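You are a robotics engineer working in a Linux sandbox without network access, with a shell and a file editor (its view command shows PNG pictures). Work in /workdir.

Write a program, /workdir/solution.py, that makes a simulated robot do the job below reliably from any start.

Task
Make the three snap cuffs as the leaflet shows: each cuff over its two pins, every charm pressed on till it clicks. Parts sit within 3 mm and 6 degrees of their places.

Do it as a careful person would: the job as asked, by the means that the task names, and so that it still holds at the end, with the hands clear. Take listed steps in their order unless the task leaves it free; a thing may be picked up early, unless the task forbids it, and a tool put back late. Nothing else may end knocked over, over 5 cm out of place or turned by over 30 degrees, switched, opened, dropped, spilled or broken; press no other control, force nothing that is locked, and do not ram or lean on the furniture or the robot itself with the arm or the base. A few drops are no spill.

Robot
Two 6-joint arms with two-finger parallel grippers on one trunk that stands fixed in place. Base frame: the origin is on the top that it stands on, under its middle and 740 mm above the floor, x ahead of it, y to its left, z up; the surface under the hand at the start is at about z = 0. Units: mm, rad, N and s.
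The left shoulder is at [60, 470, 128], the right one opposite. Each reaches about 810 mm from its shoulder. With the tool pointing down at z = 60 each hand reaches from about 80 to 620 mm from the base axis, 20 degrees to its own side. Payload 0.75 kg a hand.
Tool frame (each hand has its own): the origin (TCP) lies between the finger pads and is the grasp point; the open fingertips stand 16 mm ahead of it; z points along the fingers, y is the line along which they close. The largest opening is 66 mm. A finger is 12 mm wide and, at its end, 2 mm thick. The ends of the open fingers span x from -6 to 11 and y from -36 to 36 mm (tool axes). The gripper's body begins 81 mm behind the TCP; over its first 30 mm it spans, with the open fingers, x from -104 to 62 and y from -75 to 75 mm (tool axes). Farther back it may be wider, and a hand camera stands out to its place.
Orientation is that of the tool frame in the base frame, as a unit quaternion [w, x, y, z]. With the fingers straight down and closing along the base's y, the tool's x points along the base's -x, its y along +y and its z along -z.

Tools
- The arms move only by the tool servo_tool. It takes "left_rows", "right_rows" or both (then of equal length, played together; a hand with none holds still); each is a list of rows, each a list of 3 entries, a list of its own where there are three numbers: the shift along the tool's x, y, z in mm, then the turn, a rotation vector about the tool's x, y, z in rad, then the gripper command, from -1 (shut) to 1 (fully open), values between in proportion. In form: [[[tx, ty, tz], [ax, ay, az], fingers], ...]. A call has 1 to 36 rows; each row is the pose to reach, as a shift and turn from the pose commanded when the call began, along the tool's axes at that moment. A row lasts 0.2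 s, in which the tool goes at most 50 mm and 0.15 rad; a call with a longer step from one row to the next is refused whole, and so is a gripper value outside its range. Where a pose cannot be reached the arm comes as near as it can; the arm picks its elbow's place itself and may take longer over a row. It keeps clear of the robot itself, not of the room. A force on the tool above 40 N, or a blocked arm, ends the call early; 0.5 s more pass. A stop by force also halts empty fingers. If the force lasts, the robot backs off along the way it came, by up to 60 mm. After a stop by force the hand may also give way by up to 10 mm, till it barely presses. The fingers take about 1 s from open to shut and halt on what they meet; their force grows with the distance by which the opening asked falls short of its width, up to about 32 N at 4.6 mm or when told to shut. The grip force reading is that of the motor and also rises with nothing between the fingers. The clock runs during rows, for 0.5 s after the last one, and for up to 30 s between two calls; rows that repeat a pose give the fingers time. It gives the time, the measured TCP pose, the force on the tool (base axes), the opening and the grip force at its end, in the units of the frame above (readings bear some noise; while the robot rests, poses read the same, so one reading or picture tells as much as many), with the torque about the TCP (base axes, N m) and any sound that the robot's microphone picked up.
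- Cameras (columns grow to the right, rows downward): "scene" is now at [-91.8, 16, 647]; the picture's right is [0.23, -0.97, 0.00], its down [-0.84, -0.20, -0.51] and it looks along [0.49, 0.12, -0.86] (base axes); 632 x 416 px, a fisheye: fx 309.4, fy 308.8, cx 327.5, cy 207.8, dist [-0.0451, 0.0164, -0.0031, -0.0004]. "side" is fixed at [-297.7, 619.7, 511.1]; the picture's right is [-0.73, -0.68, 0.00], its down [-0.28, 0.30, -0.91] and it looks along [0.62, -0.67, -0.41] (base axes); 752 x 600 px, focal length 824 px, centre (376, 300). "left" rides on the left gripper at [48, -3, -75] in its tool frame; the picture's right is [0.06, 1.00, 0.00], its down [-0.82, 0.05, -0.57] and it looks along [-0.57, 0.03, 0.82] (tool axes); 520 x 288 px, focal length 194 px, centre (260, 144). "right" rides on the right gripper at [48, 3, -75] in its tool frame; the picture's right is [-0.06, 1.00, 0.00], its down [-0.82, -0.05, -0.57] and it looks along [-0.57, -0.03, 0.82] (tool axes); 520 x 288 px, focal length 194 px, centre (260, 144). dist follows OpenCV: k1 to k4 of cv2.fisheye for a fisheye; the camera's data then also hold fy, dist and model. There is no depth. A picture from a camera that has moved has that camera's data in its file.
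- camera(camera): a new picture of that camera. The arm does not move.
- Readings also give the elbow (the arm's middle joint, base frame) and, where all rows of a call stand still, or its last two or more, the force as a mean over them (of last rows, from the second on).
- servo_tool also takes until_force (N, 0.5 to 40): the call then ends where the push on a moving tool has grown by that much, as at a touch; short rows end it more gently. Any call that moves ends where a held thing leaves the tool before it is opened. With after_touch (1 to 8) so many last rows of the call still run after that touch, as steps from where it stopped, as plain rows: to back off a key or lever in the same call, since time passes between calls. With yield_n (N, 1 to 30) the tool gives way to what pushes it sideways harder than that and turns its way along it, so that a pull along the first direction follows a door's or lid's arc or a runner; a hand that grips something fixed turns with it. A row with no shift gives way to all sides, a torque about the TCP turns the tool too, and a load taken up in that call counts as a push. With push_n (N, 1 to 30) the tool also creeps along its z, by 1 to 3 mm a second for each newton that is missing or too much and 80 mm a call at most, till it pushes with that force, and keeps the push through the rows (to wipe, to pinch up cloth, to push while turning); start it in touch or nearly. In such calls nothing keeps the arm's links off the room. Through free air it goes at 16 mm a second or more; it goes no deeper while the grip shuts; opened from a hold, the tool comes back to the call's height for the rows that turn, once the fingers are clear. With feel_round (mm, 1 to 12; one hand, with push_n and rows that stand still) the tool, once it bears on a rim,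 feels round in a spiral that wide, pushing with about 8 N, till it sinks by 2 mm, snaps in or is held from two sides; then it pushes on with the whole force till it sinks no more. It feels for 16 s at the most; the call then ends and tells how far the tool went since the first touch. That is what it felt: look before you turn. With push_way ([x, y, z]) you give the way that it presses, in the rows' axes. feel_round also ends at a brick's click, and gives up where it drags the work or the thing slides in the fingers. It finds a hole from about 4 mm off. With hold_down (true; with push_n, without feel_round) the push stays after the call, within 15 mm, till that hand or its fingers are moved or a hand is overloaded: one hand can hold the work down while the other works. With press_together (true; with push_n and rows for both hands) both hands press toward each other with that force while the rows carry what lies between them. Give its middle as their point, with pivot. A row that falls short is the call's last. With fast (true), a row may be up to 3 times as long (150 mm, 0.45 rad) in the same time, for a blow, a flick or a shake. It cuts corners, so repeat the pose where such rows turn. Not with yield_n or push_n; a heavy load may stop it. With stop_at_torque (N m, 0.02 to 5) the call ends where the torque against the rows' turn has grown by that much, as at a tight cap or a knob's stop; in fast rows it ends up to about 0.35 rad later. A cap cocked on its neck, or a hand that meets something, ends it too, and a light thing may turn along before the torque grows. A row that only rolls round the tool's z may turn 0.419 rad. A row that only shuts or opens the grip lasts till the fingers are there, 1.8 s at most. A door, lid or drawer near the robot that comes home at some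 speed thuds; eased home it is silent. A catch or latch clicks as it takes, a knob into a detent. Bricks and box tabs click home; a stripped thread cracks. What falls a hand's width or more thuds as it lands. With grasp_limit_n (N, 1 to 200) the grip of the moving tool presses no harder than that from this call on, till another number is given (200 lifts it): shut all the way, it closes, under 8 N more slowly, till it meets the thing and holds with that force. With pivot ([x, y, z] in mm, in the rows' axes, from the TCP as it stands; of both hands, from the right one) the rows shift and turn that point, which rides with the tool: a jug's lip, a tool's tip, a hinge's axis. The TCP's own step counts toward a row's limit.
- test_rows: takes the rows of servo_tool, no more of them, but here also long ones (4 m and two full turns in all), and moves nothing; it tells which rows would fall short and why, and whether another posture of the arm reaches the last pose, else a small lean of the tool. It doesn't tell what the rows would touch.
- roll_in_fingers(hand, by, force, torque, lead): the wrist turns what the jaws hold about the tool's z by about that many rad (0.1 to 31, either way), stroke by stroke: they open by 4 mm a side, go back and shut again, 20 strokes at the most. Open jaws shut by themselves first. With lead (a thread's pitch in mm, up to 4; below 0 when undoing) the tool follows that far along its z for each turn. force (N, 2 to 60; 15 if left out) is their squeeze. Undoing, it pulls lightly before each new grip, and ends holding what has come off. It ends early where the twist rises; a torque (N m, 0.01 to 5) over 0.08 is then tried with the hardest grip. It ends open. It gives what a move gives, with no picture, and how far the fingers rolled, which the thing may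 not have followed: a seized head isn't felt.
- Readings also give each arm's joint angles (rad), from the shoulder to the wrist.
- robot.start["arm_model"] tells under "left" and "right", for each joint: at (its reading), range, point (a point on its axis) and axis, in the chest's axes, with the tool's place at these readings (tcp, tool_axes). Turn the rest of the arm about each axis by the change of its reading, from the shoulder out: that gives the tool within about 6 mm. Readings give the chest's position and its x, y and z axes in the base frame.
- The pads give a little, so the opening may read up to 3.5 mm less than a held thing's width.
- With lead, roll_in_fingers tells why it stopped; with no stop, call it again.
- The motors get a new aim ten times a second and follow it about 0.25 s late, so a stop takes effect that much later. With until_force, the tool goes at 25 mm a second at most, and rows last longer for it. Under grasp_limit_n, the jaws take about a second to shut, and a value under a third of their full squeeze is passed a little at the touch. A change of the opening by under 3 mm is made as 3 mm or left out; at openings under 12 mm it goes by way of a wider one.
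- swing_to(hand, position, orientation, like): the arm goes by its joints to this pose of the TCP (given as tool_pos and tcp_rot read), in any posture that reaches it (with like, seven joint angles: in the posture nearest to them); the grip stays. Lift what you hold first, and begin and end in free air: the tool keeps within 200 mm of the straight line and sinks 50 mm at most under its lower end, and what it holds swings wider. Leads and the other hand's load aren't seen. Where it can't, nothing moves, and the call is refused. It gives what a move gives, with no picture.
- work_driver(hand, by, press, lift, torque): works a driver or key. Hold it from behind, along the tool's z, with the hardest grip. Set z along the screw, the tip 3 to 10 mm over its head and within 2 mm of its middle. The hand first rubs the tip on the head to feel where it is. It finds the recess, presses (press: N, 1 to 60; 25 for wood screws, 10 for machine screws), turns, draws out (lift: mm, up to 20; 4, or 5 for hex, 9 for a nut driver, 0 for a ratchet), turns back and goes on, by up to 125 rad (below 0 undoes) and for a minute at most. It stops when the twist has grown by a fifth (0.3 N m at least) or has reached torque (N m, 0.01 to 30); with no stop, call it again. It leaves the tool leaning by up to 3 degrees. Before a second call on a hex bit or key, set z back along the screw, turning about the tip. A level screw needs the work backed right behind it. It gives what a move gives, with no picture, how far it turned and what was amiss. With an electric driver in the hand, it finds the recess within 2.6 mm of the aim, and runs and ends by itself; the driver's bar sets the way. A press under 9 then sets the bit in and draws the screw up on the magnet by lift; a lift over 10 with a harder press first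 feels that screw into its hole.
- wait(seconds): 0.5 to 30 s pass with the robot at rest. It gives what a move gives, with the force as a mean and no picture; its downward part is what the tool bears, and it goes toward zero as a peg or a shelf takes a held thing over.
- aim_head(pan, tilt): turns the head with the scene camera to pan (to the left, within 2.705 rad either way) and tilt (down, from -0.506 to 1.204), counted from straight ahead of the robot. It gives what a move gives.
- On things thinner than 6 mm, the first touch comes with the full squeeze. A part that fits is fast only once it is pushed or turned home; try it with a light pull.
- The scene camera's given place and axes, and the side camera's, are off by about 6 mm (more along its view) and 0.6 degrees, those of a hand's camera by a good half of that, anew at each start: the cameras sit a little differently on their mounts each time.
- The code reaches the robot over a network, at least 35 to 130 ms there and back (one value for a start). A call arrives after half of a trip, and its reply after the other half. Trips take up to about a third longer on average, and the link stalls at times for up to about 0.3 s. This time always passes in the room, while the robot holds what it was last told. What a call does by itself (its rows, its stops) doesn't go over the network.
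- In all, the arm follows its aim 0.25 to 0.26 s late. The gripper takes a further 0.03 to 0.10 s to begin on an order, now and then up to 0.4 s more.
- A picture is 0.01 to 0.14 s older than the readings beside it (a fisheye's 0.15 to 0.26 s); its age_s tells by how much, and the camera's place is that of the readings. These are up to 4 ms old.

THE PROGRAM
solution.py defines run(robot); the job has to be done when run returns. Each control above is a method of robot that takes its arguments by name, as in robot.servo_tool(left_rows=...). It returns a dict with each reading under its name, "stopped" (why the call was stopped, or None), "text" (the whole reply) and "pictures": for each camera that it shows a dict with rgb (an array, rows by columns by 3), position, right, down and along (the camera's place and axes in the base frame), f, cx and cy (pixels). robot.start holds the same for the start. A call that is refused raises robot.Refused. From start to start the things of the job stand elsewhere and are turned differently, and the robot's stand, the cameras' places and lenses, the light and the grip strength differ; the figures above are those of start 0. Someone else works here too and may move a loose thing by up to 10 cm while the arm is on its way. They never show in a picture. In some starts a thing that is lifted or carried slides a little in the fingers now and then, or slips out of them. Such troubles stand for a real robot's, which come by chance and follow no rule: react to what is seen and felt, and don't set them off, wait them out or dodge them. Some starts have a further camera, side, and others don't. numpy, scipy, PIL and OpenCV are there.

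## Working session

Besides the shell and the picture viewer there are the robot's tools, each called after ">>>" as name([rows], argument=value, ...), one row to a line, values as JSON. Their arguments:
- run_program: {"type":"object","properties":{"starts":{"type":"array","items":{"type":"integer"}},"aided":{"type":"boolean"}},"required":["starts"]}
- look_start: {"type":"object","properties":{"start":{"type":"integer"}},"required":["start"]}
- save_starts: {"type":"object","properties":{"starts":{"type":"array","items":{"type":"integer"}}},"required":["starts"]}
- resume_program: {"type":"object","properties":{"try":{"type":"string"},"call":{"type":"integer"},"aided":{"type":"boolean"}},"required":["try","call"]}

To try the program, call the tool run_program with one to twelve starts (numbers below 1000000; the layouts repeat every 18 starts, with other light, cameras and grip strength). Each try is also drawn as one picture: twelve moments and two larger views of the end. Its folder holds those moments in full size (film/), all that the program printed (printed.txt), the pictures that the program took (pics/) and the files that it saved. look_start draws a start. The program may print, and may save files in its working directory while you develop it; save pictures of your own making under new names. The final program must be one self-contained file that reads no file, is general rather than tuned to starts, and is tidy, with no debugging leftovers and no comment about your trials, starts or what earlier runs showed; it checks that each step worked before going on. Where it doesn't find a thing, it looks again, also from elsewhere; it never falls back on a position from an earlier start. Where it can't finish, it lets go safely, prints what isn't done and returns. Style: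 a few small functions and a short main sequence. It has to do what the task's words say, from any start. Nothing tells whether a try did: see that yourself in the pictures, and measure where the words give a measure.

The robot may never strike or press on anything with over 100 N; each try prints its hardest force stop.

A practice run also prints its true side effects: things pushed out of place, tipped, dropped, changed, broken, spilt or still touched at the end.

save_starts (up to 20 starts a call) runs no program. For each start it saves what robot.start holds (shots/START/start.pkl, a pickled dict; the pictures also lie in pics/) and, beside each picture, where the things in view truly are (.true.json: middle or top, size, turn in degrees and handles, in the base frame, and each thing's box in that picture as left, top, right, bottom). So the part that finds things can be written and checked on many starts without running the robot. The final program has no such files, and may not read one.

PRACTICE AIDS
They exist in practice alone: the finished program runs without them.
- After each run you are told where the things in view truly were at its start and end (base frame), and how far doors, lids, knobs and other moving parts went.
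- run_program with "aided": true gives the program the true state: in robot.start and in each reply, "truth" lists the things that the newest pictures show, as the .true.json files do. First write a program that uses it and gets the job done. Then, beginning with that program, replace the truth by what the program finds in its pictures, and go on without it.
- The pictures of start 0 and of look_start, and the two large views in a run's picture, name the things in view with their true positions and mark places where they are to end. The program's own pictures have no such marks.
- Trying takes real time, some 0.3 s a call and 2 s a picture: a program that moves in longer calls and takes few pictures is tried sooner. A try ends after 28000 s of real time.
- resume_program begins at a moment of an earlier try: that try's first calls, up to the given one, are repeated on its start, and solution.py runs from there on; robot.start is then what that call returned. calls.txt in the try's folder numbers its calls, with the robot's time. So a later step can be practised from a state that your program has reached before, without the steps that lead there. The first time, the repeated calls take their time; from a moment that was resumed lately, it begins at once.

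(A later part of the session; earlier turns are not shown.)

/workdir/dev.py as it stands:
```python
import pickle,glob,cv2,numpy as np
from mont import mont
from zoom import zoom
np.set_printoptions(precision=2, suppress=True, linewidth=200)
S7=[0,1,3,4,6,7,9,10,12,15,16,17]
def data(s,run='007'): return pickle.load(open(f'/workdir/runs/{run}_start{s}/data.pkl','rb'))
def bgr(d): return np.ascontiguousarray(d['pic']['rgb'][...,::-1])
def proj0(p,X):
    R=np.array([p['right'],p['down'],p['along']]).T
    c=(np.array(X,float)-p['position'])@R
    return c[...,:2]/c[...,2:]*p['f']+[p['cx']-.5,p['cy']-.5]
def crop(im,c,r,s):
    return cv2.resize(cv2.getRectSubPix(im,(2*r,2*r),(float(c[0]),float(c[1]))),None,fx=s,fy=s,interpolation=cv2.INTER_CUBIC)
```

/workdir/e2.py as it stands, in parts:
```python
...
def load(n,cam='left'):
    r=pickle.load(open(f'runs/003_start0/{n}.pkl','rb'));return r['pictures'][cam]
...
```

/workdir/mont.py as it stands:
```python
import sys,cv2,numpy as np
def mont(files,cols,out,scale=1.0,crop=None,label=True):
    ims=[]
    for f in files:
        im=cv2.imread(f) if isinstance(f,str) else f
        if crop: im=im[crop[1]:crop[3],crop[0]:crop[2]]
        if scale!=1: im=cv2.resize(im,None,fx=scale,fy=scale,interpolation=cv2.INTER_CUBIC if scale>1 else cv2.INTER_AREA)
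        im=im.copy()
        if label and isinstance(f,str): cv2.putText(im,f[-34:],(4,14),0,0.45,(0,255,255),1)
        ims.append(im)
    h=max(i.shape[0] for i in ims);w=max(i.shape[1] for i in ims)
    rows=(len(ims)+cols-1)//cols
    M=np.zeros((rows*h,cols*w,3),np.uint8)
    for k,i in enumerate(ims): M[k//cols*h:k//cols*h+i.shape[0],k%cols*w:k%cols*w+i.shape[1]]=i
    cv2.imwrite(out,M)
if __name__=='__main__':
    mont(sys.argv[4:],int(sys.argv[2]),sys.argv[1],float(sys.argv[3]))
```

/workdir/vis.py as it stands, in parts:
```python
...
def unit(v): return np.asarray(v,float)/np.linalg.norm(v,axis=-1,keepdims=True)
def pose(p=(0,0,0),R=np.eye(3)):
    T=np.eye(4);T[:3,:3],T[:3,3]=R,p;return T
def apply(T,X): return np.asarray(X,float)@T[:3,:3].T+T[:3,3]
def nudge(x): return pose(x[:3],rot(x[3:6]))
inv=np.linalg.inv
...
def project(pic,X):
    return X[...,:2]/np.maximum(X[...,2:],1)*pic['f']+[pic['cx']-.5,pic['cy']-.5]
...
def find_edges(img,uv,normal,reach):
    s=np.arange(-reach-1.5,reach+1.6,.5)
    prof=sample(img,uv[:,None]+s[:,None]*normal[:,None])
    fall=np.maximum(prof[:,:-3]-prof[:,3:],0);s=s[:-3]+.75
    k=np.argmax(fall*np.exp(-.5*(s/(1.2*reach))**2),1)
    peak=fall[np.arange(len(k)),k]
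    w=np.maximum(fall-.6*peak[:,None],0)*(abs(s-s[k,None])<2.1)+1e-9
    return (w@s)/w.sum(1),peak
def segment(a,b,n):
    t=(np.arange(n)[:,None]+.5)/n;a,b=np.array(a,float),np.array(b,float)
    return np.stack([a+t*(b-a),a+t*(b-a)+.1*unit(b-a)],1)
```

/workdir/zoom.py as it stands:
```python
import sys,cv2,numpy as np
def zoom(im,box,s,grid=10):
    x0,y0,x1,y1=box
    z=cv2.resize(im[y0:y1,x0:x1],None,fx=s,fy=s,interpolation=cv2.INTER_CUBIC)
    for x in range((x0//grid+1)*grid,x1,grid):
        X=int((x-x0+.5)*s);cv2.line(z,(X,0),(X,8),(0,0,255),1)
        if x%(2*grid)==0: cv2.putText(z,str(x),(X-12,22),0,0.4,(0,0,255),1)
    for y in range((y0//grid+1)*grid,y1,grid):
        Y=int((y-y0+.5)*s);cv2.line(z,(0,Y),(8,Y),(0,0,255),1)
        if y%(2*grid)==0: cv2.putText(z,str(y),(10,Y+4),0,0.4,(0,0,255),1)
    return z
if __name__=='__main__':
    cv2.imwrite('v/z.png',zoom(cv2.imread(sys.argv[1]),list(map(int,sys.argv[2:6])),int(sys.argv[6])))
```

View /workdir/v/a.png

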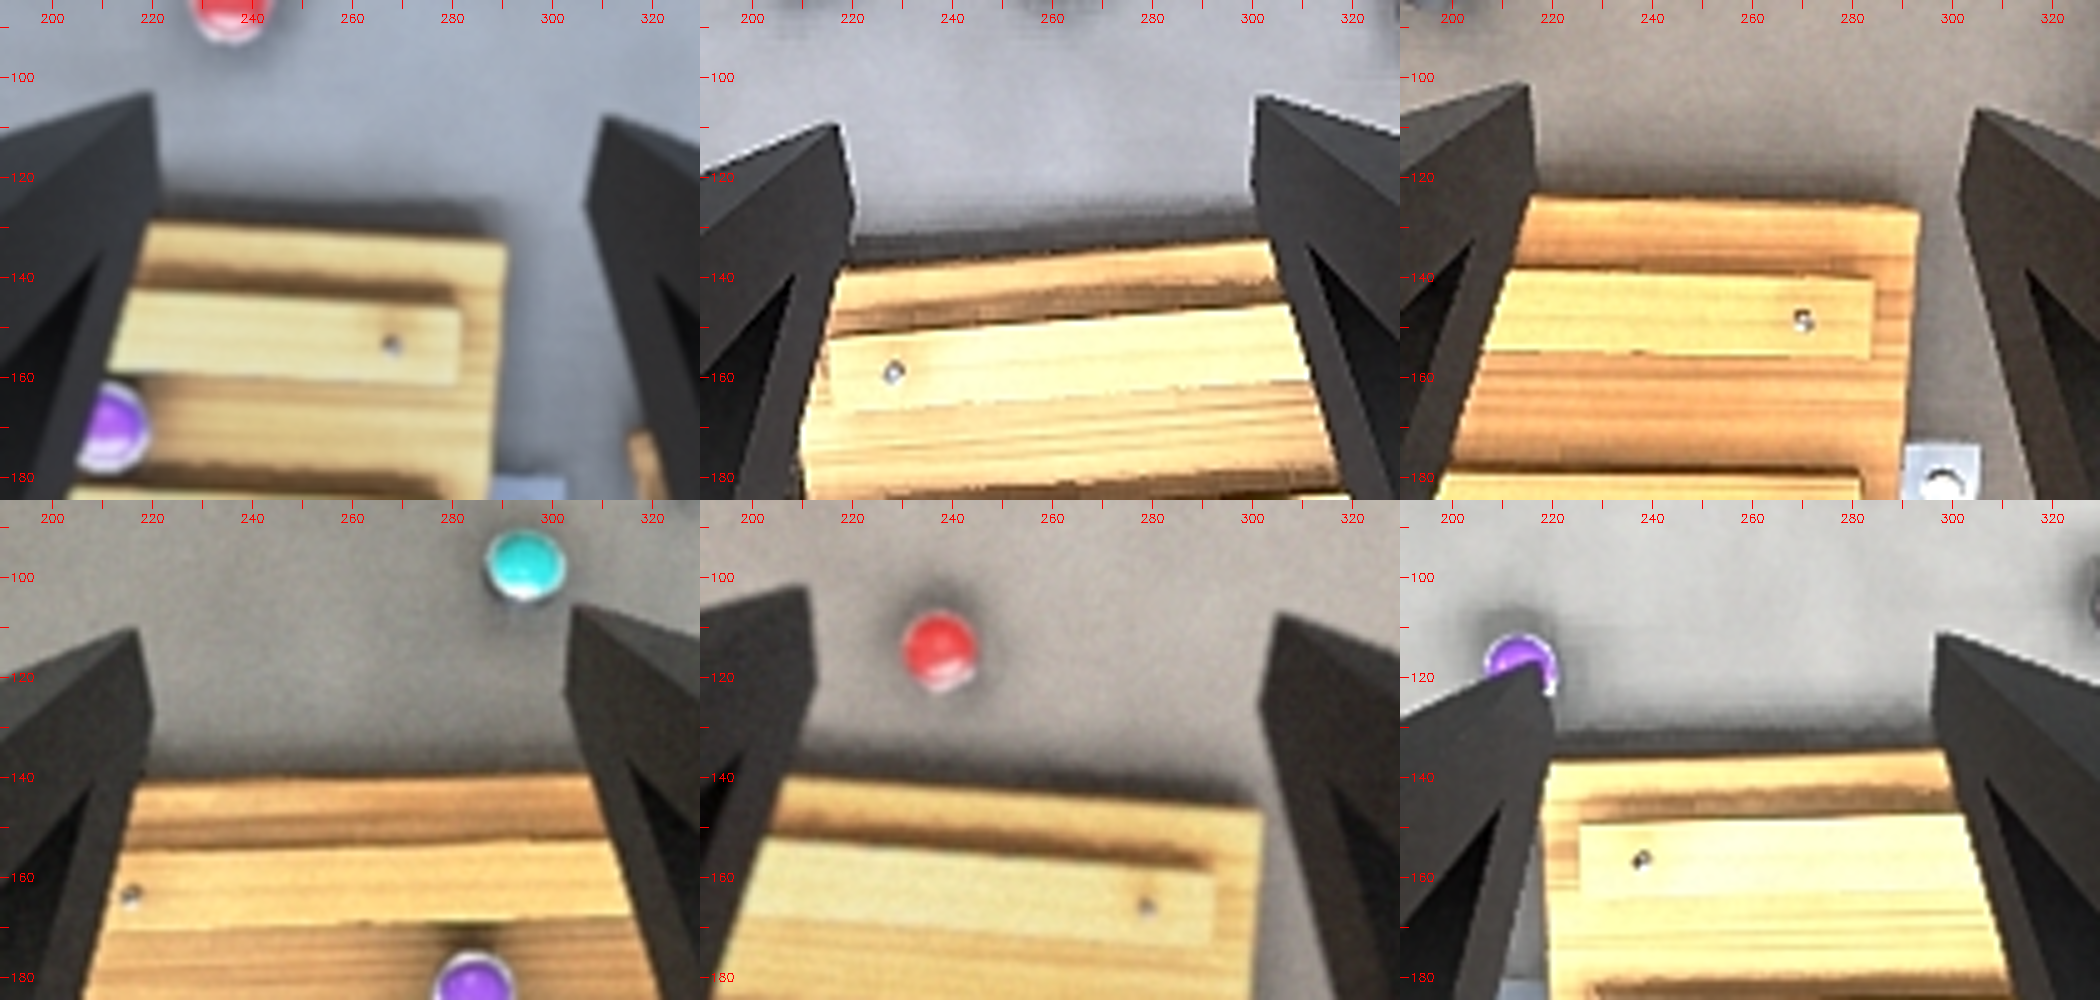

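```bash
cd /workdir; cat > e3.py <<'E'
from dev import *
from vis import *
from scipy.optimize import least_squares
M0=pickle.load(open('mount.pkl','rb'))
MOUNT={'left':pose([48,-2.85,-75],M0['left'][:3,:3]),'right':pose([48,2.85,-75],M0['right'][:3,:3])}
items=[]
for s in S7:
    D=data(s)['data']
    for side in ('left','right'):
        ds=[d for d in D if d['tag']=='finger' and d['cam']==side][:3]
        for d in ds: d['img']=-np.log(d['pic']['rgb'].astype('f4').mean(2)+40)
        items.append((s,side,ds))
def outline(g,w):
    A2=np.array([g[0],g[1],g[2]]);A=np.array([g[3],g[4],g[5]]);B=np.array([g[6],g[4],g[7]])
    top=A2+[g[8],g[9],-14];inner=B+[g[10],g[11],-30]
    S=np.concatenate([segment(top,A2+(top-A2)*.1,10),segment(A+(B-A)*.15,B+(A-B)*.15,5),segment(B+(inner-B)*.05,inner,14)])
    S=S+[0,w/2,0]
    return np.concatenate([S[:,::-1],(S*[1,-1,1])])
g=np.array([8.5,2,16,8.5,0,16,-3,16,3,5,-5,0.])
def uvn(g,x,side,d):
    T=inv(MOUNT[side]@nudge(x));uv=project(d['pic'],apply(T,outline(g,d['r'][side+'_width'])))
    t=unit(uv[:,1]-uv[:,0]);return uv[:,0],np.stack([t[:,1],-t[:,0]],1)*-1
X=np.zeros((len(items),6));sig=np.r_[3,3,4,.005,.005,.005]
for it,reach in enumerate((9,6,4,3,2,2)):
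    obs=[]
    for (s,side,ds),x in zip(items,X):
        for d in ds:
            uv,n=uvn(g,x,side,d);o,p=find_edges(d['img'],uv,n,reach);obs.append((uv+o[:,None]*n,n))
    def res(v):
        g=v[:12];X=v[12:].reshape(-1,6);out=[];k=0
        for (s,side,ds),x in zip(items,X):
            for d in ds:
                uv,n=uvn(g,x,side,d);out.append(((uv-obs[k][0])*n).sum(1));k+=1
            out.append(x/sig)
        out.append([(g[2]-g[5])*3,(g[5]-g[7])*3]);out.append(X[:,:3].mean(0)*5)
        return np.concatenate(out)
    from scipy.sparse import lil_matrix
    m=len(res(np.r_[g,X.ravel()]));sp=np.zeros((m,12+X.size),bool);sp[:,:12]=1;b=58*3+6
    for i in range(len(items)): sp[i*b:(i+1)*b,12+6*i:18+6*i]=1
    sp[-3:]=1
    r=least_squares(res,np.r_[g,X.ravel()],loss='cauchy',f_scale=max(.5,reach/4),x_scale=np.r_[np.ones(12),np.tile(sig/3,len(items))],max_nfev=6)
    g=r.x[:12];X=r.x[12:].reshape(-1,6);print(g,np.median(abs(r.fun)))
for (s,side,ds),x in zip(items,X): print(s,side,x[:3],np.degrees(x[3:]))
pickle.dump({(s,side):MOUNT[side]@nudge(x) for (s,side,ds),x in zip(items,X)},open('mounts7.pkl','wb'))
out=[]
for (s,side,ds),x in list(zip(items,X))[:3]:
    d=ds[1];im=zoom(bgr(d),(170,85,350,205),4);uv,n=uvn(g,x,side,d)
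    for u,v in zip((uv-[170,85]+.5)*4,n): cv2.circle(im,tuple(u.astype(int)),2,(0,0,255),-1);cv2.line(im,tuple(u.astype(int)),tuple((u+v*8).astype(int)),(0,255,0))
    out.append(im)
mont(out,3,'v/a.png')
E
time python3 e3.py
```

```text
[  4.97   8.11  15.74   8.48   0.95  15.52  -4.91  15.6    4.49   6.62 -10.98   2.89] 3.0805460306186627
[ 4.54  4.37 18.93  7.2   1.77 18.92 -5.04 19.14  3.92  5.83 -9.05  1.7 ] 1.9418090417158633
[  5.04   3.59  18.5  -38.86   1.49  18.42  -4.2   18.14   4.33   3.11  -8.82   1.76] 1.2424432924691926
[  5.2    2.24  19.56 -38.66   1.47  19.56  -4.25  16.6    3.89   3.9   -8.52   1.78] 0.9337228449695117
[  5.4    1.74  19.68 -38.38   1.37  19.66  -4.1   15.92   3.6    4.48  -9.09   2.08] 0.6334706030136394
[  5.37   1.7   19.67 -38.37   1.37  19.69  -4.09  15.86   3.61   4.47  -9.15   2.13] 0.6214612736046426
0 left [-0.31 -0.2   5.64] [-0.    0.16 -0.82]
0 right [ 0.17 -0.9   0.33] [ 0.   -0.06  0.23]
1 left [0.66 0.83 0.78] [-0.03  0.1   0.88]
1 right [ 0.27 -2.34  0.79] [ 0.11  0.25 -0.29]
3 left [-1.48 -1.87 -2.2 ] [ 0.08 -0.03 -2.72]
3 right [ 0.02 -1.37 -6.6 ] [0.02 0.52 0.5 ]
4 left [ 2.14 -0.48  2.18] [ 0.04  0.04 -0.27]
4 right [-0.04  0.88  2.37] [-0.03  0.9  -0.  ]
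6 left [ 2.06 -0.65  4.9 ] [-0.03 -0.09  0.54]
6 right [-0.96  0.33 -5.35] [-0.   -0.02  0.52]
7 left [2.79 0.76 4.82] [-0.03 -0.09  0.16]
7 right [-0.77  0.4  -1.52] [-0.02  0.21 -0.15]
9 left [ 1.66 -5.75  5.19] [0.28 0.04 0.24]
9 right [-1.93  2.11  0.57] [-0.08 -0.03  0.5 ]
10 left [-0.2   0.32  1.17] [ 0.01  0.87 -0.56]
10 right [ 1.46 -1.55 -1.74] [ 0.04 -0.68 -0.24]
12 left [ 0.12  2.26 -3.66] [0.03 0.47 0.06]
12 right [-0.83  0.36 -2.43] [-0.03  0.28 -0.08]
15 left [-1.01  0.25 -4.07] [-0.52  0.88 -0.88]
15 right [-2.22 -7.65  4.73] [-0.   -0.31 -0.04]
16 left [ 2.29 -0.02 -4.61] [-0.02 -0.23 -0.71]
16 right [3.54 2.87 4.05] [ 0.02 -0.07  0.58]
17 left [-0.06  2.57  6.97] [ 0.01 -0.25 -0.02]
17 right [ -1.63   8.71 -12.33] [ 0.03 -0.01  0.02]
real	0m35.234s
user	0m40.166s
sys	0m0.180s
```

View /workdir/v/a.png

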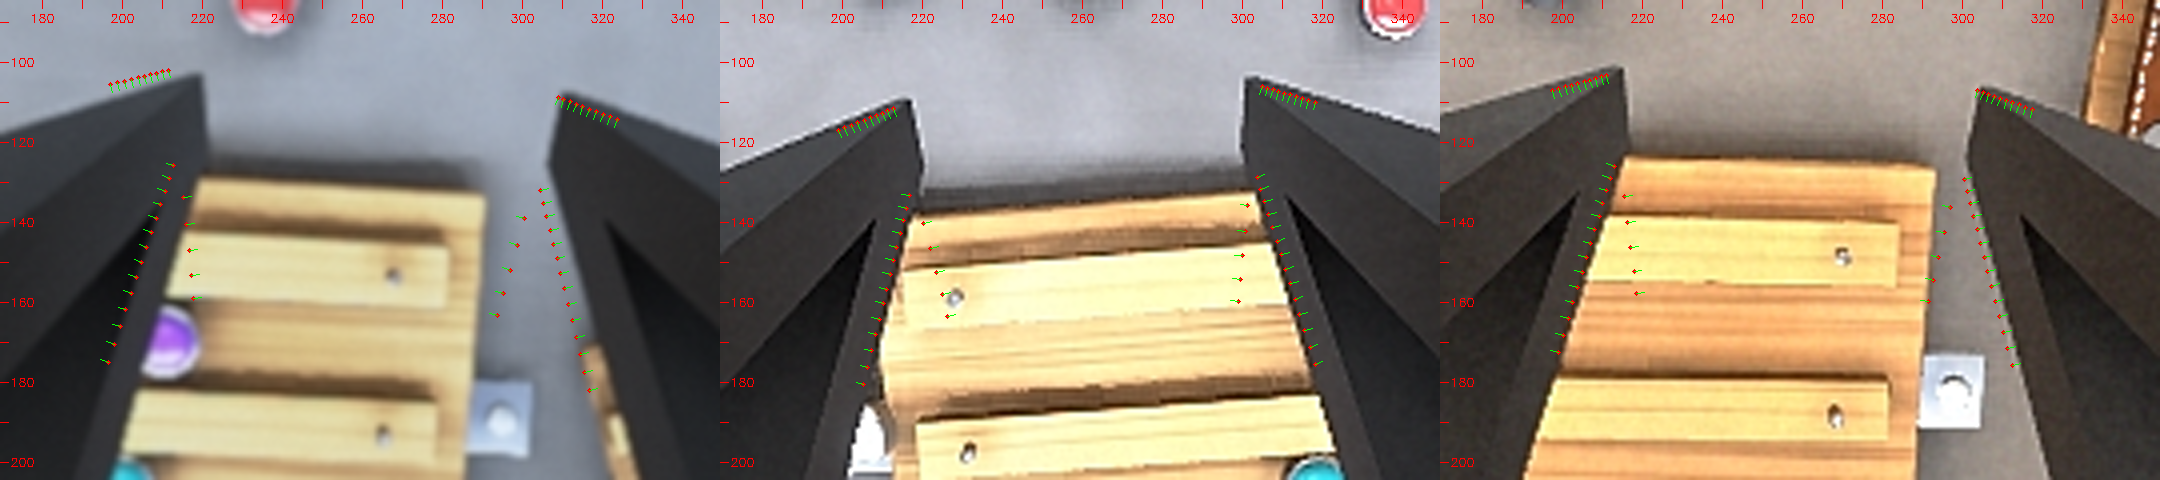

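```bash
cd /workdir; ls; cat lib0.py; cat vis.py; cat dev.py; cat e3.py
```

```text
dev.py
e1.py
e2.py
e3.py
lib0.py
mont.py
mount.pkl
mounts7.pkl
pics
runs
shots
solution.py
start0
v
vis.py
zoom.py
import numpy as np, cv2, pickle, time
from scipy.spatial.transform import Rotation as Rot
np.set_printoptions(precision=2, suppress=True, linewidth=200)
DOWN=np.array([[-1.,0,0],[0,1,0],[0,0,-1]])
def rot(v): return Rot.from_rotvec(v).as_matrix()
def rz(a): return rot([0,0,a])
def ry(a): return rot([0,a,0])
def rx(a): return rot([a,0,0])
def qm(q): return Rot.from_quat([q[1],q[2],q[3],q[0]]).as_matrix()
def rv(R): return Rot.from_matrix(R).as_rotvec()
J6=[0,1,3,4,5,6]
class Kin:
    def __init__(s,start,side):
        m=start['arm_model'][side]
        s.q0=np.array(m['at'])[J6];s.rng=np.array(m['range'])[J6]
        c=np.array([0,0,128.])
        s.pt=np.array(m['point'])[J6]+c;s.ax=np.array(m['axis'])[J6];s.ax/=np.linalg.norm(s.ax,axis=1)[:,None]
        s.tcp=np.array(m['tcp'])+c;s.R0=Rot.from_matrix(np.array(m['tool_axes']).T).as_matrix()
    def fk(s,q):
        R=np.eye(3);t=np.zeros(3);A=[];P=[]
        for a,p,d in zip(s.ax,s.pt,q-s.q0):
            A.append(R@a);P.append(R@p+t)
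            Rj=rot(a*d);t=t+R@(p-Rj@p);R=R@Rj
        p=R@s.tcp+t
        J=np.vstack([np.cross(A,p-np.array(P)).T,np.array(A).T])
        return p,R@s.R0,J
    def ik(s,p,R,q):
        q=np.array(q,float)
        for _ in range(60):
            p1,R1,J=s.fk(q);e=np.r_[p-p1,rv(R@R1.T)]
            if np.linalg.norm(e[:3])<0.01 and np.linalg.norm(e[3:])<1e-4: return q
            W=np.r_[1,1,1,200,200,200]
            Jw=J*W[:,None];d=np.linalg.solve(Jw.T@Jw+np.eye(6)*4,Jw.T@(e*W))
            q+=d*min(1,0.4/np.abs(d).max())
        return None
LOG=[];VERB=True
class Arm:
    def __init__(s,robot,side):
        s.robot=robot;s.side=side;s.r=robot.start;s.k=Kin(robot.start,side)
        s.cp,s.cR=s.pose();s.g=1.0
    def pose(s): return np.array(s.r[s.side+'_tool_pos']),qm(s.r[s.side+'_tcp_rot'])
    def q(s): return np.array(s.r[s.side+'_joint angles'])[J6]
    def go(s,p=None,R=None,g=None,step=35,hold=1,**k):
        p=s.cp if p is None else np.array(p,float);R=s.cR if R is None else R
        if g is not None:s.g=g
        qc=s.k.ik(p,R,s.q())
        if qc is None or (qc<s.k.rng[:,0]).any() or (qc>s.k.rng[:,1]).any():
            print('unreachable',p,qc);return None
        d=s.cR.T@(p-s.cp);w=rv(s.cR.T@R)
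        n=int(max(1,np.ceil(np.linalg.norm(d)/step),np.ceil(np.linalg.norm(w)/0.13)))
        rows=[[list(d*min(i+1,n)/n),list(w*min(i+1,n)/n),s.g] for i in range(n+hold)]
        t=time.time()
        s.r=s.robot.servo_tool(**{s.side+'_rows':rows},**k)
        s.cp,s.cR=p,R
        if 'out of reach' in s.r['text'] or s.r['stopped']:
            s.cp,s.cR=s.pose();print('SHORT',s.r['stopped'],[l for l in s.r['text'].split('\n') if 'reach' in l])
        mp,mR=s.pose();qm_=s.k.ik(mp,mR,s.q())
        if VERB: print(s.side[0],p,'err',mp-p,'dq',np.round((s.q()-qc)*1000).astype(int),'F',s.r[s.side+'_force'],'w',s.r[s.side+'_width'],s.r['stopped'] or '','t',s.r['clock'])
        LOG.append(dict(side=s.side,p=p,R=R,qc=qc,r={a:b for a,b in s.r.items() if a!='pictures'}))
        return s.r
    def ok(s,poses):
        rows=[[list(s.cR.T@(np.array(p)-s.cp)),list(rv(s.cR.T@R)),1] for p,R in poses]
        return 'every row' in s.robot.test_rows(**{s.side+'_rows':rows})['text']
DATA=[]
def shot(robot,A,tag,**k):
    cam=A.side if A else 'scene'
    r=robot.camera(camera=cam)
    DATA.append(dict(tag=tag,cam=cam,pic=r['pictures'][cam],truth=r.get('truth'),r={a:b for a,b in A.r.items() if a not in('pictures','truth')} if A else None,**k))
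def snap(robot,cam,name):
    r=robot.camera(camera=cam)
    pickle.dump(r,open(f'{name}.pkl','wb'))
    cv2.imwrite(f'{name}.png',r['pictures'][cam]['rgb'][...,::-1])
    return r
import numpy as np, cv2
from scipy.spatial.transform import Rotation
def rot(v): return Rotation.from_rotvec(v).as_matrix()
def rotvec(R): return Rotation.from_matrix(R).as_rotvec()
def unit(v): return np.asarray(v,float)/np.linalg.norm(v,axis=-1,keepdims=True)
def pose(p=(0,0,0),R=np.eye(3)):
    T=np.eye(4);T[:3,:3],T[:3,3]=R,p;return T
def apply(T,X): return np.asarray(X,float)@T[:3,:3].T+T[:3,3]
def nudge(x): return pose(x[:3],rot(x[3:6]))
inv=np.linalg.inv
def sample(img,uv):
    return cv2.remap(img,uv[...,0].astype('f4'),uv[...,1].astype('f4'),cv2.INTER_LINEAR,borderMode=cv2.BORDER_REPLICATE)
def project(pic,X):
    return X[...,:2]/np.maximum(X[...,2:],1)*pic['f']+[pic['cx']-.5,pic['cy']-.5]
def camT(pic): return pose(pic['position'],np.array([pic['right'],pic['down'],pic['along']]).T)
def toolT(r,side):
    w,x,y,z=r[side+'_tcp_rot'];return pose(r[side+'_tool_pos'],Rotation.from_quat([x,y,z,w]).as_matrix())
def find_edges(img,uv,normal,reach):
    s=np.arange(-reach-1.5,reach+1.6,.5)
    prof=sample(img,uv[:,None]+s[:,None]*normal[:,None])
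    fall=np.maximum(prof[:,:-3]-prof[:,3:],0);s=s[:-3]+.75
    k=np.argmax(fall*np.exp(-.5*(s/(1.2*reach))**2),1)
    peak=fall[np.arange(len(k)),k]
    w=np.maximum(fall-.6*peak[:,None],0)*(abs(s-s[k,None])<2.1)+1e-9
    return (w@s)/w.sum(1),peak
def segment(a,b,n):
    t=(np.arange(n)[:,None]+.5)/n;a,b=np.array(a,float),np.array(b,float)
    return np.stack([a+t*(b-a),a+t*(b-a)+.1*unit(b-a)],1)
import pickle,glob,cv2,numpy as np
from mont import mont
from zoom import zoom
np.set_printoptions(precision=2, suppress=True, linewidth=200)
S7=[0,1,3,4,6,7,9,10,12,15,16,17]
def data(s,run='007'): return pickle.load(open(f'/workdir/runs/{run}_start{s}/data.pkl','rb'))
def bgr(d): return np.ascontiguousarray(d['pic']['rgb'][...,::-1])
def proj0(p,X):
    R=np.array([p['right'],p['down'],p['along']]).T
    c=(np.array(X,float)-p['position'])@R
    return c[...,:2]/c[...,2:]*p['f']+[p['cx']-.5,p['cy']-.5]
def crop(im,c,r,s):
    return cv2.resize(cv2.getRectSubPix(im,(2*r,2*r),(float(c[0]),float(c[1]))),None,fx=s,fy=s,interpolation=cv2.INTER_CUBIC)
from dev import *
from vis import *
from scipy.optimize import least_squares
M0=pickle.load(open('mount.pkl','rb'))
MOUNT={'left':pose([48,-2.85,-75],M0['left'][:3,:3]),'right':pose([48,2.85,-75],M0['right'][:3,:3])}
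items=[]
for s in S7:
    D=data(s)['data']
    for side in ('left','right'):
        ds=[d for d in D if d['tag']=='finger' and d['cam']==side][:3]
        for d in ds: d['img']=-np.log(d['pic']['rgb'].astype('f4').mean(2)+40)
        items.append((s,side,ds))
def outline(g,w):
    A2=np.array([g[0],g[1],g[2]]);A=np.array([g[3],g[4],g[5]]);B=np.array([g[6],g[4],g[7]])
    top=A2+[g[8],g[9],-14];inner=B+[g[10],g[11],-30]
    S=np.concatenate([segment(top,A2+(top-A2)*.1,10),segment(A+(B-A)*.15,B+(A-B)*.15,5),segment(B+(inner-B)*.05,inner,14)])
    S=S+[0,w/2,0]
    return np.concatenate([S[:,::-1],(S*[1,-1,1])])
g=np.array([8.5,2,16,8.5,0,16,-3,16,3,5,-5,0.])
def uvn(g,x,side,d):
    T=inv(MOUNT[side]@nudge(x));uv=project(d['pic'],apply(T,outline(g,d['r'][side+'_width'])))
    t=unit(uv[:,1]-uv[:,0]);return uv[:,0],np.stack([t[:,1],-t[:,0]],1)*-1
X=np.zeros((len(items),6));sig=np.r_[3,3,4,.005,.005,.005]
for it,reach in enumerate((9,6,4,3,2,2)):
    obs=[]
    for (s,side,ds),x in zip(items,X):
        for d in ds:
            uv,n=uvn(g,x,side,d);o,p=find_edges(d['img'],uv,n,reach);obs.append((uv+o[:,None]*n,n))
    def res(v):
        g=v[:12];X=v[12:].reshape(-1,6);out=[];k=0
        for (s,side,ds),x in zip(items,X):
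            for d in ds:
                uv,n=uvn(g,x,side,d);out.append(((uv-obs[k][0])*n).sum(1));k+=1
            out.append(x/sig)
        out.append([(g[2]-g[5])*3,(g[5]-g[7])*3]);out.append(X[:,:3].mean(0)*5)
        return np.concatenate(out)
    from scipy.sparse import lil_matrix
    m=len(res(np.r_[g,X.ravel()]));sp=np.zeros((m,12+X.size),bool);sp[:,:12]=1;b=58*3+6
    for i in range(len(items)): sp[i*b:(i+1)*b,12+6*i:18+6*i]=1
    sp[-3:]=1
    r=least_squares(res,np.r_[g,X.ravel()],loss='cauchy',f_scale=max(.5,reach/4),x_scale=np.r_[np.ones(12),np.tile(sig/3,len(items))],max_nfev=6)
    g=r.x[:12];X=r.x[12:].reshape(-1,6);print(g,np.median(abs(r.fun)))
for (s,side,ds),x in zip(items,X): print(s,side,x[:3],np.degrees(x[3:]))
pickle.dump({(s,side):MOUNT[side]@nudge(x) for (s,side,ds),x in zip(items,X)},open('mounts7.pkl','wb'))
out=[]
for (s,side,ds),x in list(zip(items,X))[:3]:
    d=ds[1];im=zoom(bgr(d),(170,85,350,205),4);uv,n=uvn(g,x,side,d)
    for u,v in zip((uv-[170,85]+.5)*4,n): cv2.circle(im,tuple(u.astype(int)),2,(0,0,255),-1);cv2.line(im,tuple(u.astype(int)),tuple((u+v*8).astype(int)),(0,255,0))
    out.append(im)
mont(out,3,'v/a.png')
```

```bash
cd /workdir; cat solution.py | tail -120; cat mont.py zoom.py
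```

```text
import numpy as np, cv2, pickle, time
from scipy.spatial.transform import Rotation as Rot
np.set_printoptions(precision=2, suppress=True, linewidth=200)
DOWN=np.array([[-1.,0,0],[0,1,0],[0,0,-1]])
def rot(v): return Rot.from_rotvec(v).as_matrix()
def rz(a): return rot([0,0,a])
def ry(a): return rot([0,a,0])
def rx(a): return rot([a,0,0])
def qm(q): return Rot.from_quat([q[1],q[2],q[3],q[0]]).as_matrix()
def rv(R): return Rot.from_matrix(R).as_rotvec()
J6=[0,1,3,4,5,6]
class Kin:
    def __init__(s,start,side):
        m=start['arm_model'][side]
        s.q0=np.array(m['at'])[J6];s.rng=np.array(m['range'])[J6]
        c=np.array([0,0,128.])
        s.pt=np.array(m['point'])[J6]+c;s.ax=np.array(m['axis'])[J6];s.ax/=np.linalg.norm(s.ax,axis=1)[:,None]
        s.tcp=np.array(m['tcp'])+c;s.R0=Rot.from_matrix(np.array(m['tool_axes']).T).as_matrix()
    def fk(s,q):
        R=np.eye(3);t=np.zeros(3);A=[];P=[]
        for a,p,d in zip(s.ax,s.pt,q-s.q0):
            A.append(R@a);P.append(R@p+t)
            Rj=rot(a*d);t=t+R@(p-Rj@p);R=R@Rj
        p=R@s.tcp+t
        J=np.vstack([np.cross(A,p-np.array(P)).T,np.array(A).T])
        return p,R@s.R0,J
    def ik(s,p,R,q):
        q=np.array(q,float)
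        for _ in range(60):
            p1,R1,J=s.fk(q);e=np.r_[p-p1,rv(R@R1.T)]
            if np.linalg.norm(e[:3])<0.01 and np.linalg.norm(e[3:])<1e-4: return q
            W=np.r_[1,1,1,200,200,200]
            Jw=J*W[:,None];d=np.linalg.solve(Jw.T@Jw+np.eye(6)*4,Jw.T@(e*W))
            q+=d*min(1,0.4/np.abs(d).max())
        return None
LOG=[];VERB=True
class Arm:
    def __init__(s,robot,side):
        s.robot=robot;s.side=side;s.r=robot.start;s.k=Kin(robot.start,side)
        s.cp,s.cR=s.pose();s.g=1.0
    def pose(s): return np.array(s.r[s.side+'_tool_pos']),qm(s.r[s.side+'_tcp_rot'])
    def q(s): return np.array(s.r[s.side+'_joint angles'])[J6]
    def go(s,p=None,R=None,g=None,step=35,hold=1,**k):
        p=s.cp if p is None else np.array(p,float);R=s.cR if R is None else R
        if g is not None:s.g=g
        qc=s.k.ik(p,R,s.q())
        if qc is None or (qc<s.k.rng[:,0]).any() or (qc>s.k.rng[:,1]).any():
            print('unreachable',p,qc);return None
        d=s.cR.T@(p-s.cp);w=rv(s.cR.T@R)
        n=int(max(1,np.ceil(np.linalg.norm(d)/step),np.ceil(np.linalg.norm(w)/0.13)))
        rows=[[list(d*min(i+1,n)/n),list(w*min(i+1,n)/n),s.g] for i in range(n+hold)]
        t=time.time()
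        s.r=s.robot.servo_tool(**{s.side+'_rows':rows},**k)
        s.cp,s.cR=p,R
        if 'out of reach' in s.r['text'] or s.r['stopped']:
            s.cp,s.cR=s.pose();print('SHORT',s.r['stopped'],[l for l in s.r['text'].split('\n') if 'reach' in l])
        mp,mR=s.pose();qm_=s.k.ik(mp,mR,s.q())
        if VERB: print(s.side[0],p,'err',mp-p,'dq',np.round((s.q()-qc)*1000).astype(int),'F',s.r[s.side+'_force'],'w',s.r[s.side+'_width'],s.r['stopped'] or '','t',s.r['clock'])
        LOG.append(dict(side=s.side,p=p,R=R,qc=qc,r={a:b for a,b in s.r.items() if a!='pictures'}))
        return s.r
    def ok(s,poses):
        rows=[[list(s.cR.T@(np.array(p)-s.cp)),list(rv(s.cR.T@R)),1] for p,R in poses]
        return 'every row' in s.robot.test_rows(**{s.side+'_rows':rows})['text']
DATA=[]
def shot(robot,A,tag,**k):
    cam=A.side if A else 'scene'
    r=robot.camera(camera=cam)
    DATA.append(dict(tag=tag,cam=cam,pic=r['pictures'][cam],truth=r.get('truth'),r={a:b for a,b in A.r.items() if a not in('pictures','truth')} if A else None,**k))
def snap(robot,cam,name):
    r=robot.camera(camera=cam)
    pickle.dump(r,open(f'{name}.pkl','wb'))
    cv2.imwrite(f'{name}.png',r['pictures'][cam]['rgb'][...,::-1])
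    return r
VERB=False
def ori(yaw,lean): return rz(np.radians(yaw))@ry(np.radians(lean))@DOWN
def run(robot):
    L=Arm(robot,'left');R=Arm(robot,'right')
    L.go([330,470,280],DOWN);R.go([330,-470,280],DOWN)
    robot.aim_head(pan=0,tilt=1.05);robot.wait(seconds=.5);shot(robot,None,'scene')
    truth=DATA[-1]['truth']
    for A,sg in ((R,-1),(L,1)):
        A.go([230,sg*60,150],ori(0,30),hold=2)
        for g in (1,0.3,-0.3,-1):
            A.go(g=g,hold=5);shot(robot,A,'finger')
        A.go(g=0.3,hold=3)
        for p,yaw,lean in (([260,0,120],0,30),([270,40,75],-20,10),([270,-40,75],20,10),([290,110,75],-90,0),([290,-110,75],90,0),([300,-20,90],60,-10),([300,20,90],-60,-10),([340,0,110],-sg*150,20),([330,sg*60,75],sg*50,10),([230,sg*100,180],-sg*30,10)):
            if abs(yaw)==90 and sg*p[1]<0: continue
            if abs(yaw)==60 and sg*yaw>0: continue
            if A.ok([(p,ori(yaw,lean))]):
                if abs(yaw)==50: A.go([300,sg*60,110],ori(-sg*50,10))
                A.go(p,ori(yaw,lean),hold=3);shot(robot,A,'jig')
        A.go([300,sg*200,130],DOWN)
        if A is R:
            for t in truth:
                if 'snap charm' not in t['name']: continue
                c=np.array(t['centre'])
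                for yaw,lean in ((30,10),(0,30),(45,-15),(20,42)):
                    O=ori(yaw,lean);ps=[(c+[0,0,75]+O[:,0]*8,O),(c+[0,0,42]+O[:,0]*4,O)]
                    if A.ok(ps):
                        for p,O in ps:
                            A.go(p,O,hold=2);shot(robot,A,'charm',target=t)
                        A.go(*ps[0]);break
                else: print('no way',t)
        else:
            for t in truth:
                if 'beige' in t['name']:
                    c=np.array(t['centre']);yaw=t['yaw'];u=rz(np.radians(yaw))[:,0];v=rz(np.radians(yaw))[:,1]
                    for p,lean in ((c+[0,0,110]-u*20,30),(c-u*88+[0,0,60],15),(c-u*88+v*42+[0,0,40],0),(c-u*88-v*42+[0,0,40],0)):
                        if A.ok([(p,ori(yaw,lean))]):
                            A.go(p,ori(yaw,lean),hold=2);shot(robot,A,'cuff')
                        else: print('no cuff view',p,lean)
        A.go([330,sg*470,280],DOWN)
    pickle.dump(dict(data=DATA,start=robot.start),open('data.pkl','wb'))
import sys,cv2,numpy as np
def mont(files,cols,out,scale=1.0,crop=None,label=True):
    ims=[]
    for f in files:
        im=cv2.imread(f) if isinstance(f,str) else f
        if crop: im=im[crop[1]:crop[3],crop[0]:crop[2]]
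        if scale!=1: im=cv2.resize(im,None,fx=scale,fy=scale,interpolation=cv2.INTER_CUBIC if scale>1 else cv2.INTER_AREA)
        im=im.copy()
        if label and isinstance(f,str): cv2.putText(im,f[-34:],(4,14),0,0.45,(0,255,255),1)
        ims.append(im)
    h=max(i.shape[0] for i in ims);w=max(i.shape[1] for i in ims)
    rows=(len(ims)+cols-1)//cols
    M=np.zeros((rows*h,cols*w,3),np.uint8)
    for k,i in enumerate(ims): M[k//cols*h:k//cols*h+i.shape[0],k%cols*w:k%cols*w+i.shape[1]]=i
    cv2.imwrite(out,M)
if __name__=='__main__':
    mont(sys.argv[4:],int(sys.argv[2]),sys.argv[1],float(sys.argv[3]))
import sys,cv2,numpy as np
def zoom(im,box,s,grid=10):
    x0,y0,x1,y1=box
    z=cv2.resize(im[y0:y1,x0:x1],None,fx=s,fy=s,interpolation=cv2.INTER_CUBIC)
    for x in range((x0//grid+1)*grid,x1,grid):
        X=int((x-x0+.5)*s);cv2.line(z,(X,0),(X,8),(0,0,255),1)
        if x%(2*grid)==0: cv2.putText(z,str(x),(X-12,22),0,0.4,(0,0,255),1)
    for y in range((y0//grid+1)*grid,y1,grid):
        Y=int((y-y0+.5)*s);cv2.line(z,(0,Y),(8,Y),(0,0,255),1)
        if y%(2*grid)==0: cv2.putText(z,str(y),(10,Y+4),0,0.4,(0,0,255),1)
    return z
if __name__=='__main__':
    cv2.imwrite('v/z.png',zoom(cv2.imread(sys.argv[1]),list(map(int,sys.argv[2:6])),int(sys.argv[6])))
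```

View /workdir/start0/pics/000_scene.png

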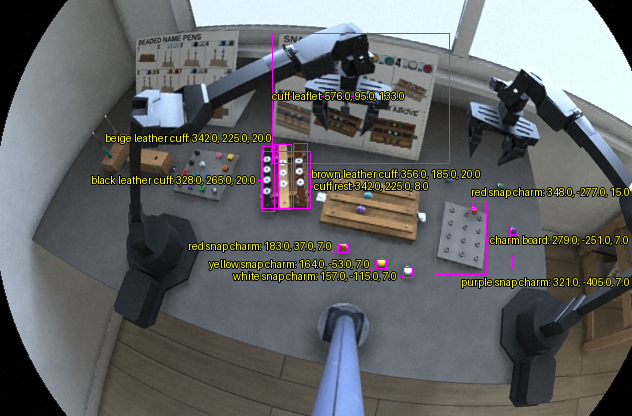

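```bash
cd /workdir; cat shots/0/pics/*scene*.true.json | head -c 3500; ls shots/0 shots/0/pics
```

```text
{"time_s": 0.0, "things": [{"name": "brown leather cuff", "centre": [356.0, 185.0, 20.0], "size": [204.0, 24.0, 7.0], "yaw": 19.0, "tilt": 0, "foot_top_z": [16.0, 23.0], "box": [293, 143, 307, 208]}, {"name": "black leather cuff", "centre": [328.0, 265.0, 20.0], "size": [204.0, 24.0, 7.0], "yaw": 19.0, "tilt": 0, "foot_top_z": [16.0, 23.0], "box": [262, 146, 274, 211]}, {"name": "beige leather cuff", "centre": [342.0, 225.0, 20.0], "size": [204.0, 24.0, 7.0], "yaw": 19.0, "tilt": 0, "foot_top_z": [16.0, 23.0], "box": [278, 144, 291, 209]}, {"name": "teal snap charm", "centre": [324.0, 4.0, 19.0], "size": [19.0, 19.0, 13.0], "yaw": 10.0, "tilt": 0, "foot_top_z": [12.0, 25.0]}, {"name": "yellow snap charm", "centre": [164.0, -53.0, 7.0], "size": [19.0, 19.0, 13.0], "yaw": -123.0, "tilt": 0, "foot_top_z": [0.0, 13.0], "box": [376, 259, 386, 268]}, {"name": "teal snap charm", "centre": [438.0, -206.0, 7.0], "size": [19.0, 19.0, 13.0], "yaw": -95.0, "tilt": 0, "foot_top_z": [0.0, 13.0]}, {"name": "red snap charm", "centre": [348.0, -277.0, 15.0], "size": [19.0, 19.0, 13.0], "yaw": -75.0, "tilt": 0, "foot_top_z": [8.0, 21.0], "box": [471, 208, 477, 215]}, {"name": "white snap charm", "centre": [299.0, -130.0, 13.0], "size": [19.0, 19.0, 13.0], "yaw": -133.0, "tilt": 30, "foot_top_z": [1.0, 26.0]}, {"name": "white snap charm", "centre": [157.0, -115.0, 7.0], "size": [19.0, 19.0, 13.0], "yaw": 87.0, "tilt": 0, "foot_top_z": [0.0, 13.0], "box": [403, 267, 412, 277]}, {"name": "red snap charm", "centre": [183.0, 37.0, 7.0], "size": [19.0, 19.0, 13.0], "yaw": -165.0, "tilt": 0, "foot_top_z": [0.0, 13.0], "box": [338, 243, 348, 252]}, {"name": "purple snap charm", "centre": [281.0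, 15.0, 19.0], "size": [19.0, 19.0, 13.0], "yaw": 57.0, "tilt": 0, "foot_top_z": [12.0, 25.0]}, {"name": "green snap charm", "centre": [458.0, -375.0, 7.0], "size": [19.0, 19.0, 13.0], "yaw": 90.0, "tilt": 0, "foot_top_z": [0.0, 13.0]}, {"name": "purple snap charm", "centre": [321.0, -405.0, 7.0], "size": [19.0, 19.0, 13.0], "yaw": -180.0, "tilt": 0, "foot_top_z": [0.0, 13.0], "box": [510, 227, 517, 234]}, {"name": "charm board", "centre": [279.0, -251.0, 7.0], "size": [124.0, 160.0, 14.0], "yaw": -96.0, "tilt": 0, "foot_top_z": [0.0, 14.0], "box": [435, 201, 486, 274]}, {"name": "cuff leaflet", "centre": [576.0, 95.0, 133.0], "size": [420.0, 193.0, 265.0], "yaw": -89.0, "tilt": 0, "foot_top_z": [0.0, 265.0], "box": [272, 33, 449, 163]}, {"name": "cuff rest", "centre": [342.0, 225.0, 8.0], "size": [120.0, 170.0, 16.0], "yaw": -71.0, "tilt": 0, "foot_top_z": [0.0, 16.0], "box": [261, 151, 310, 208]}]}shots/0:
pics
start.pkl

shots/0/pics:
000_left.json
000_left.png
000_left.true.json
000_right.json
000_right.png
000_right.true.json
000_scene.json
000_scene.png
000_scene.true.json
000_side.json
000_side.png
000_side.true.json
```

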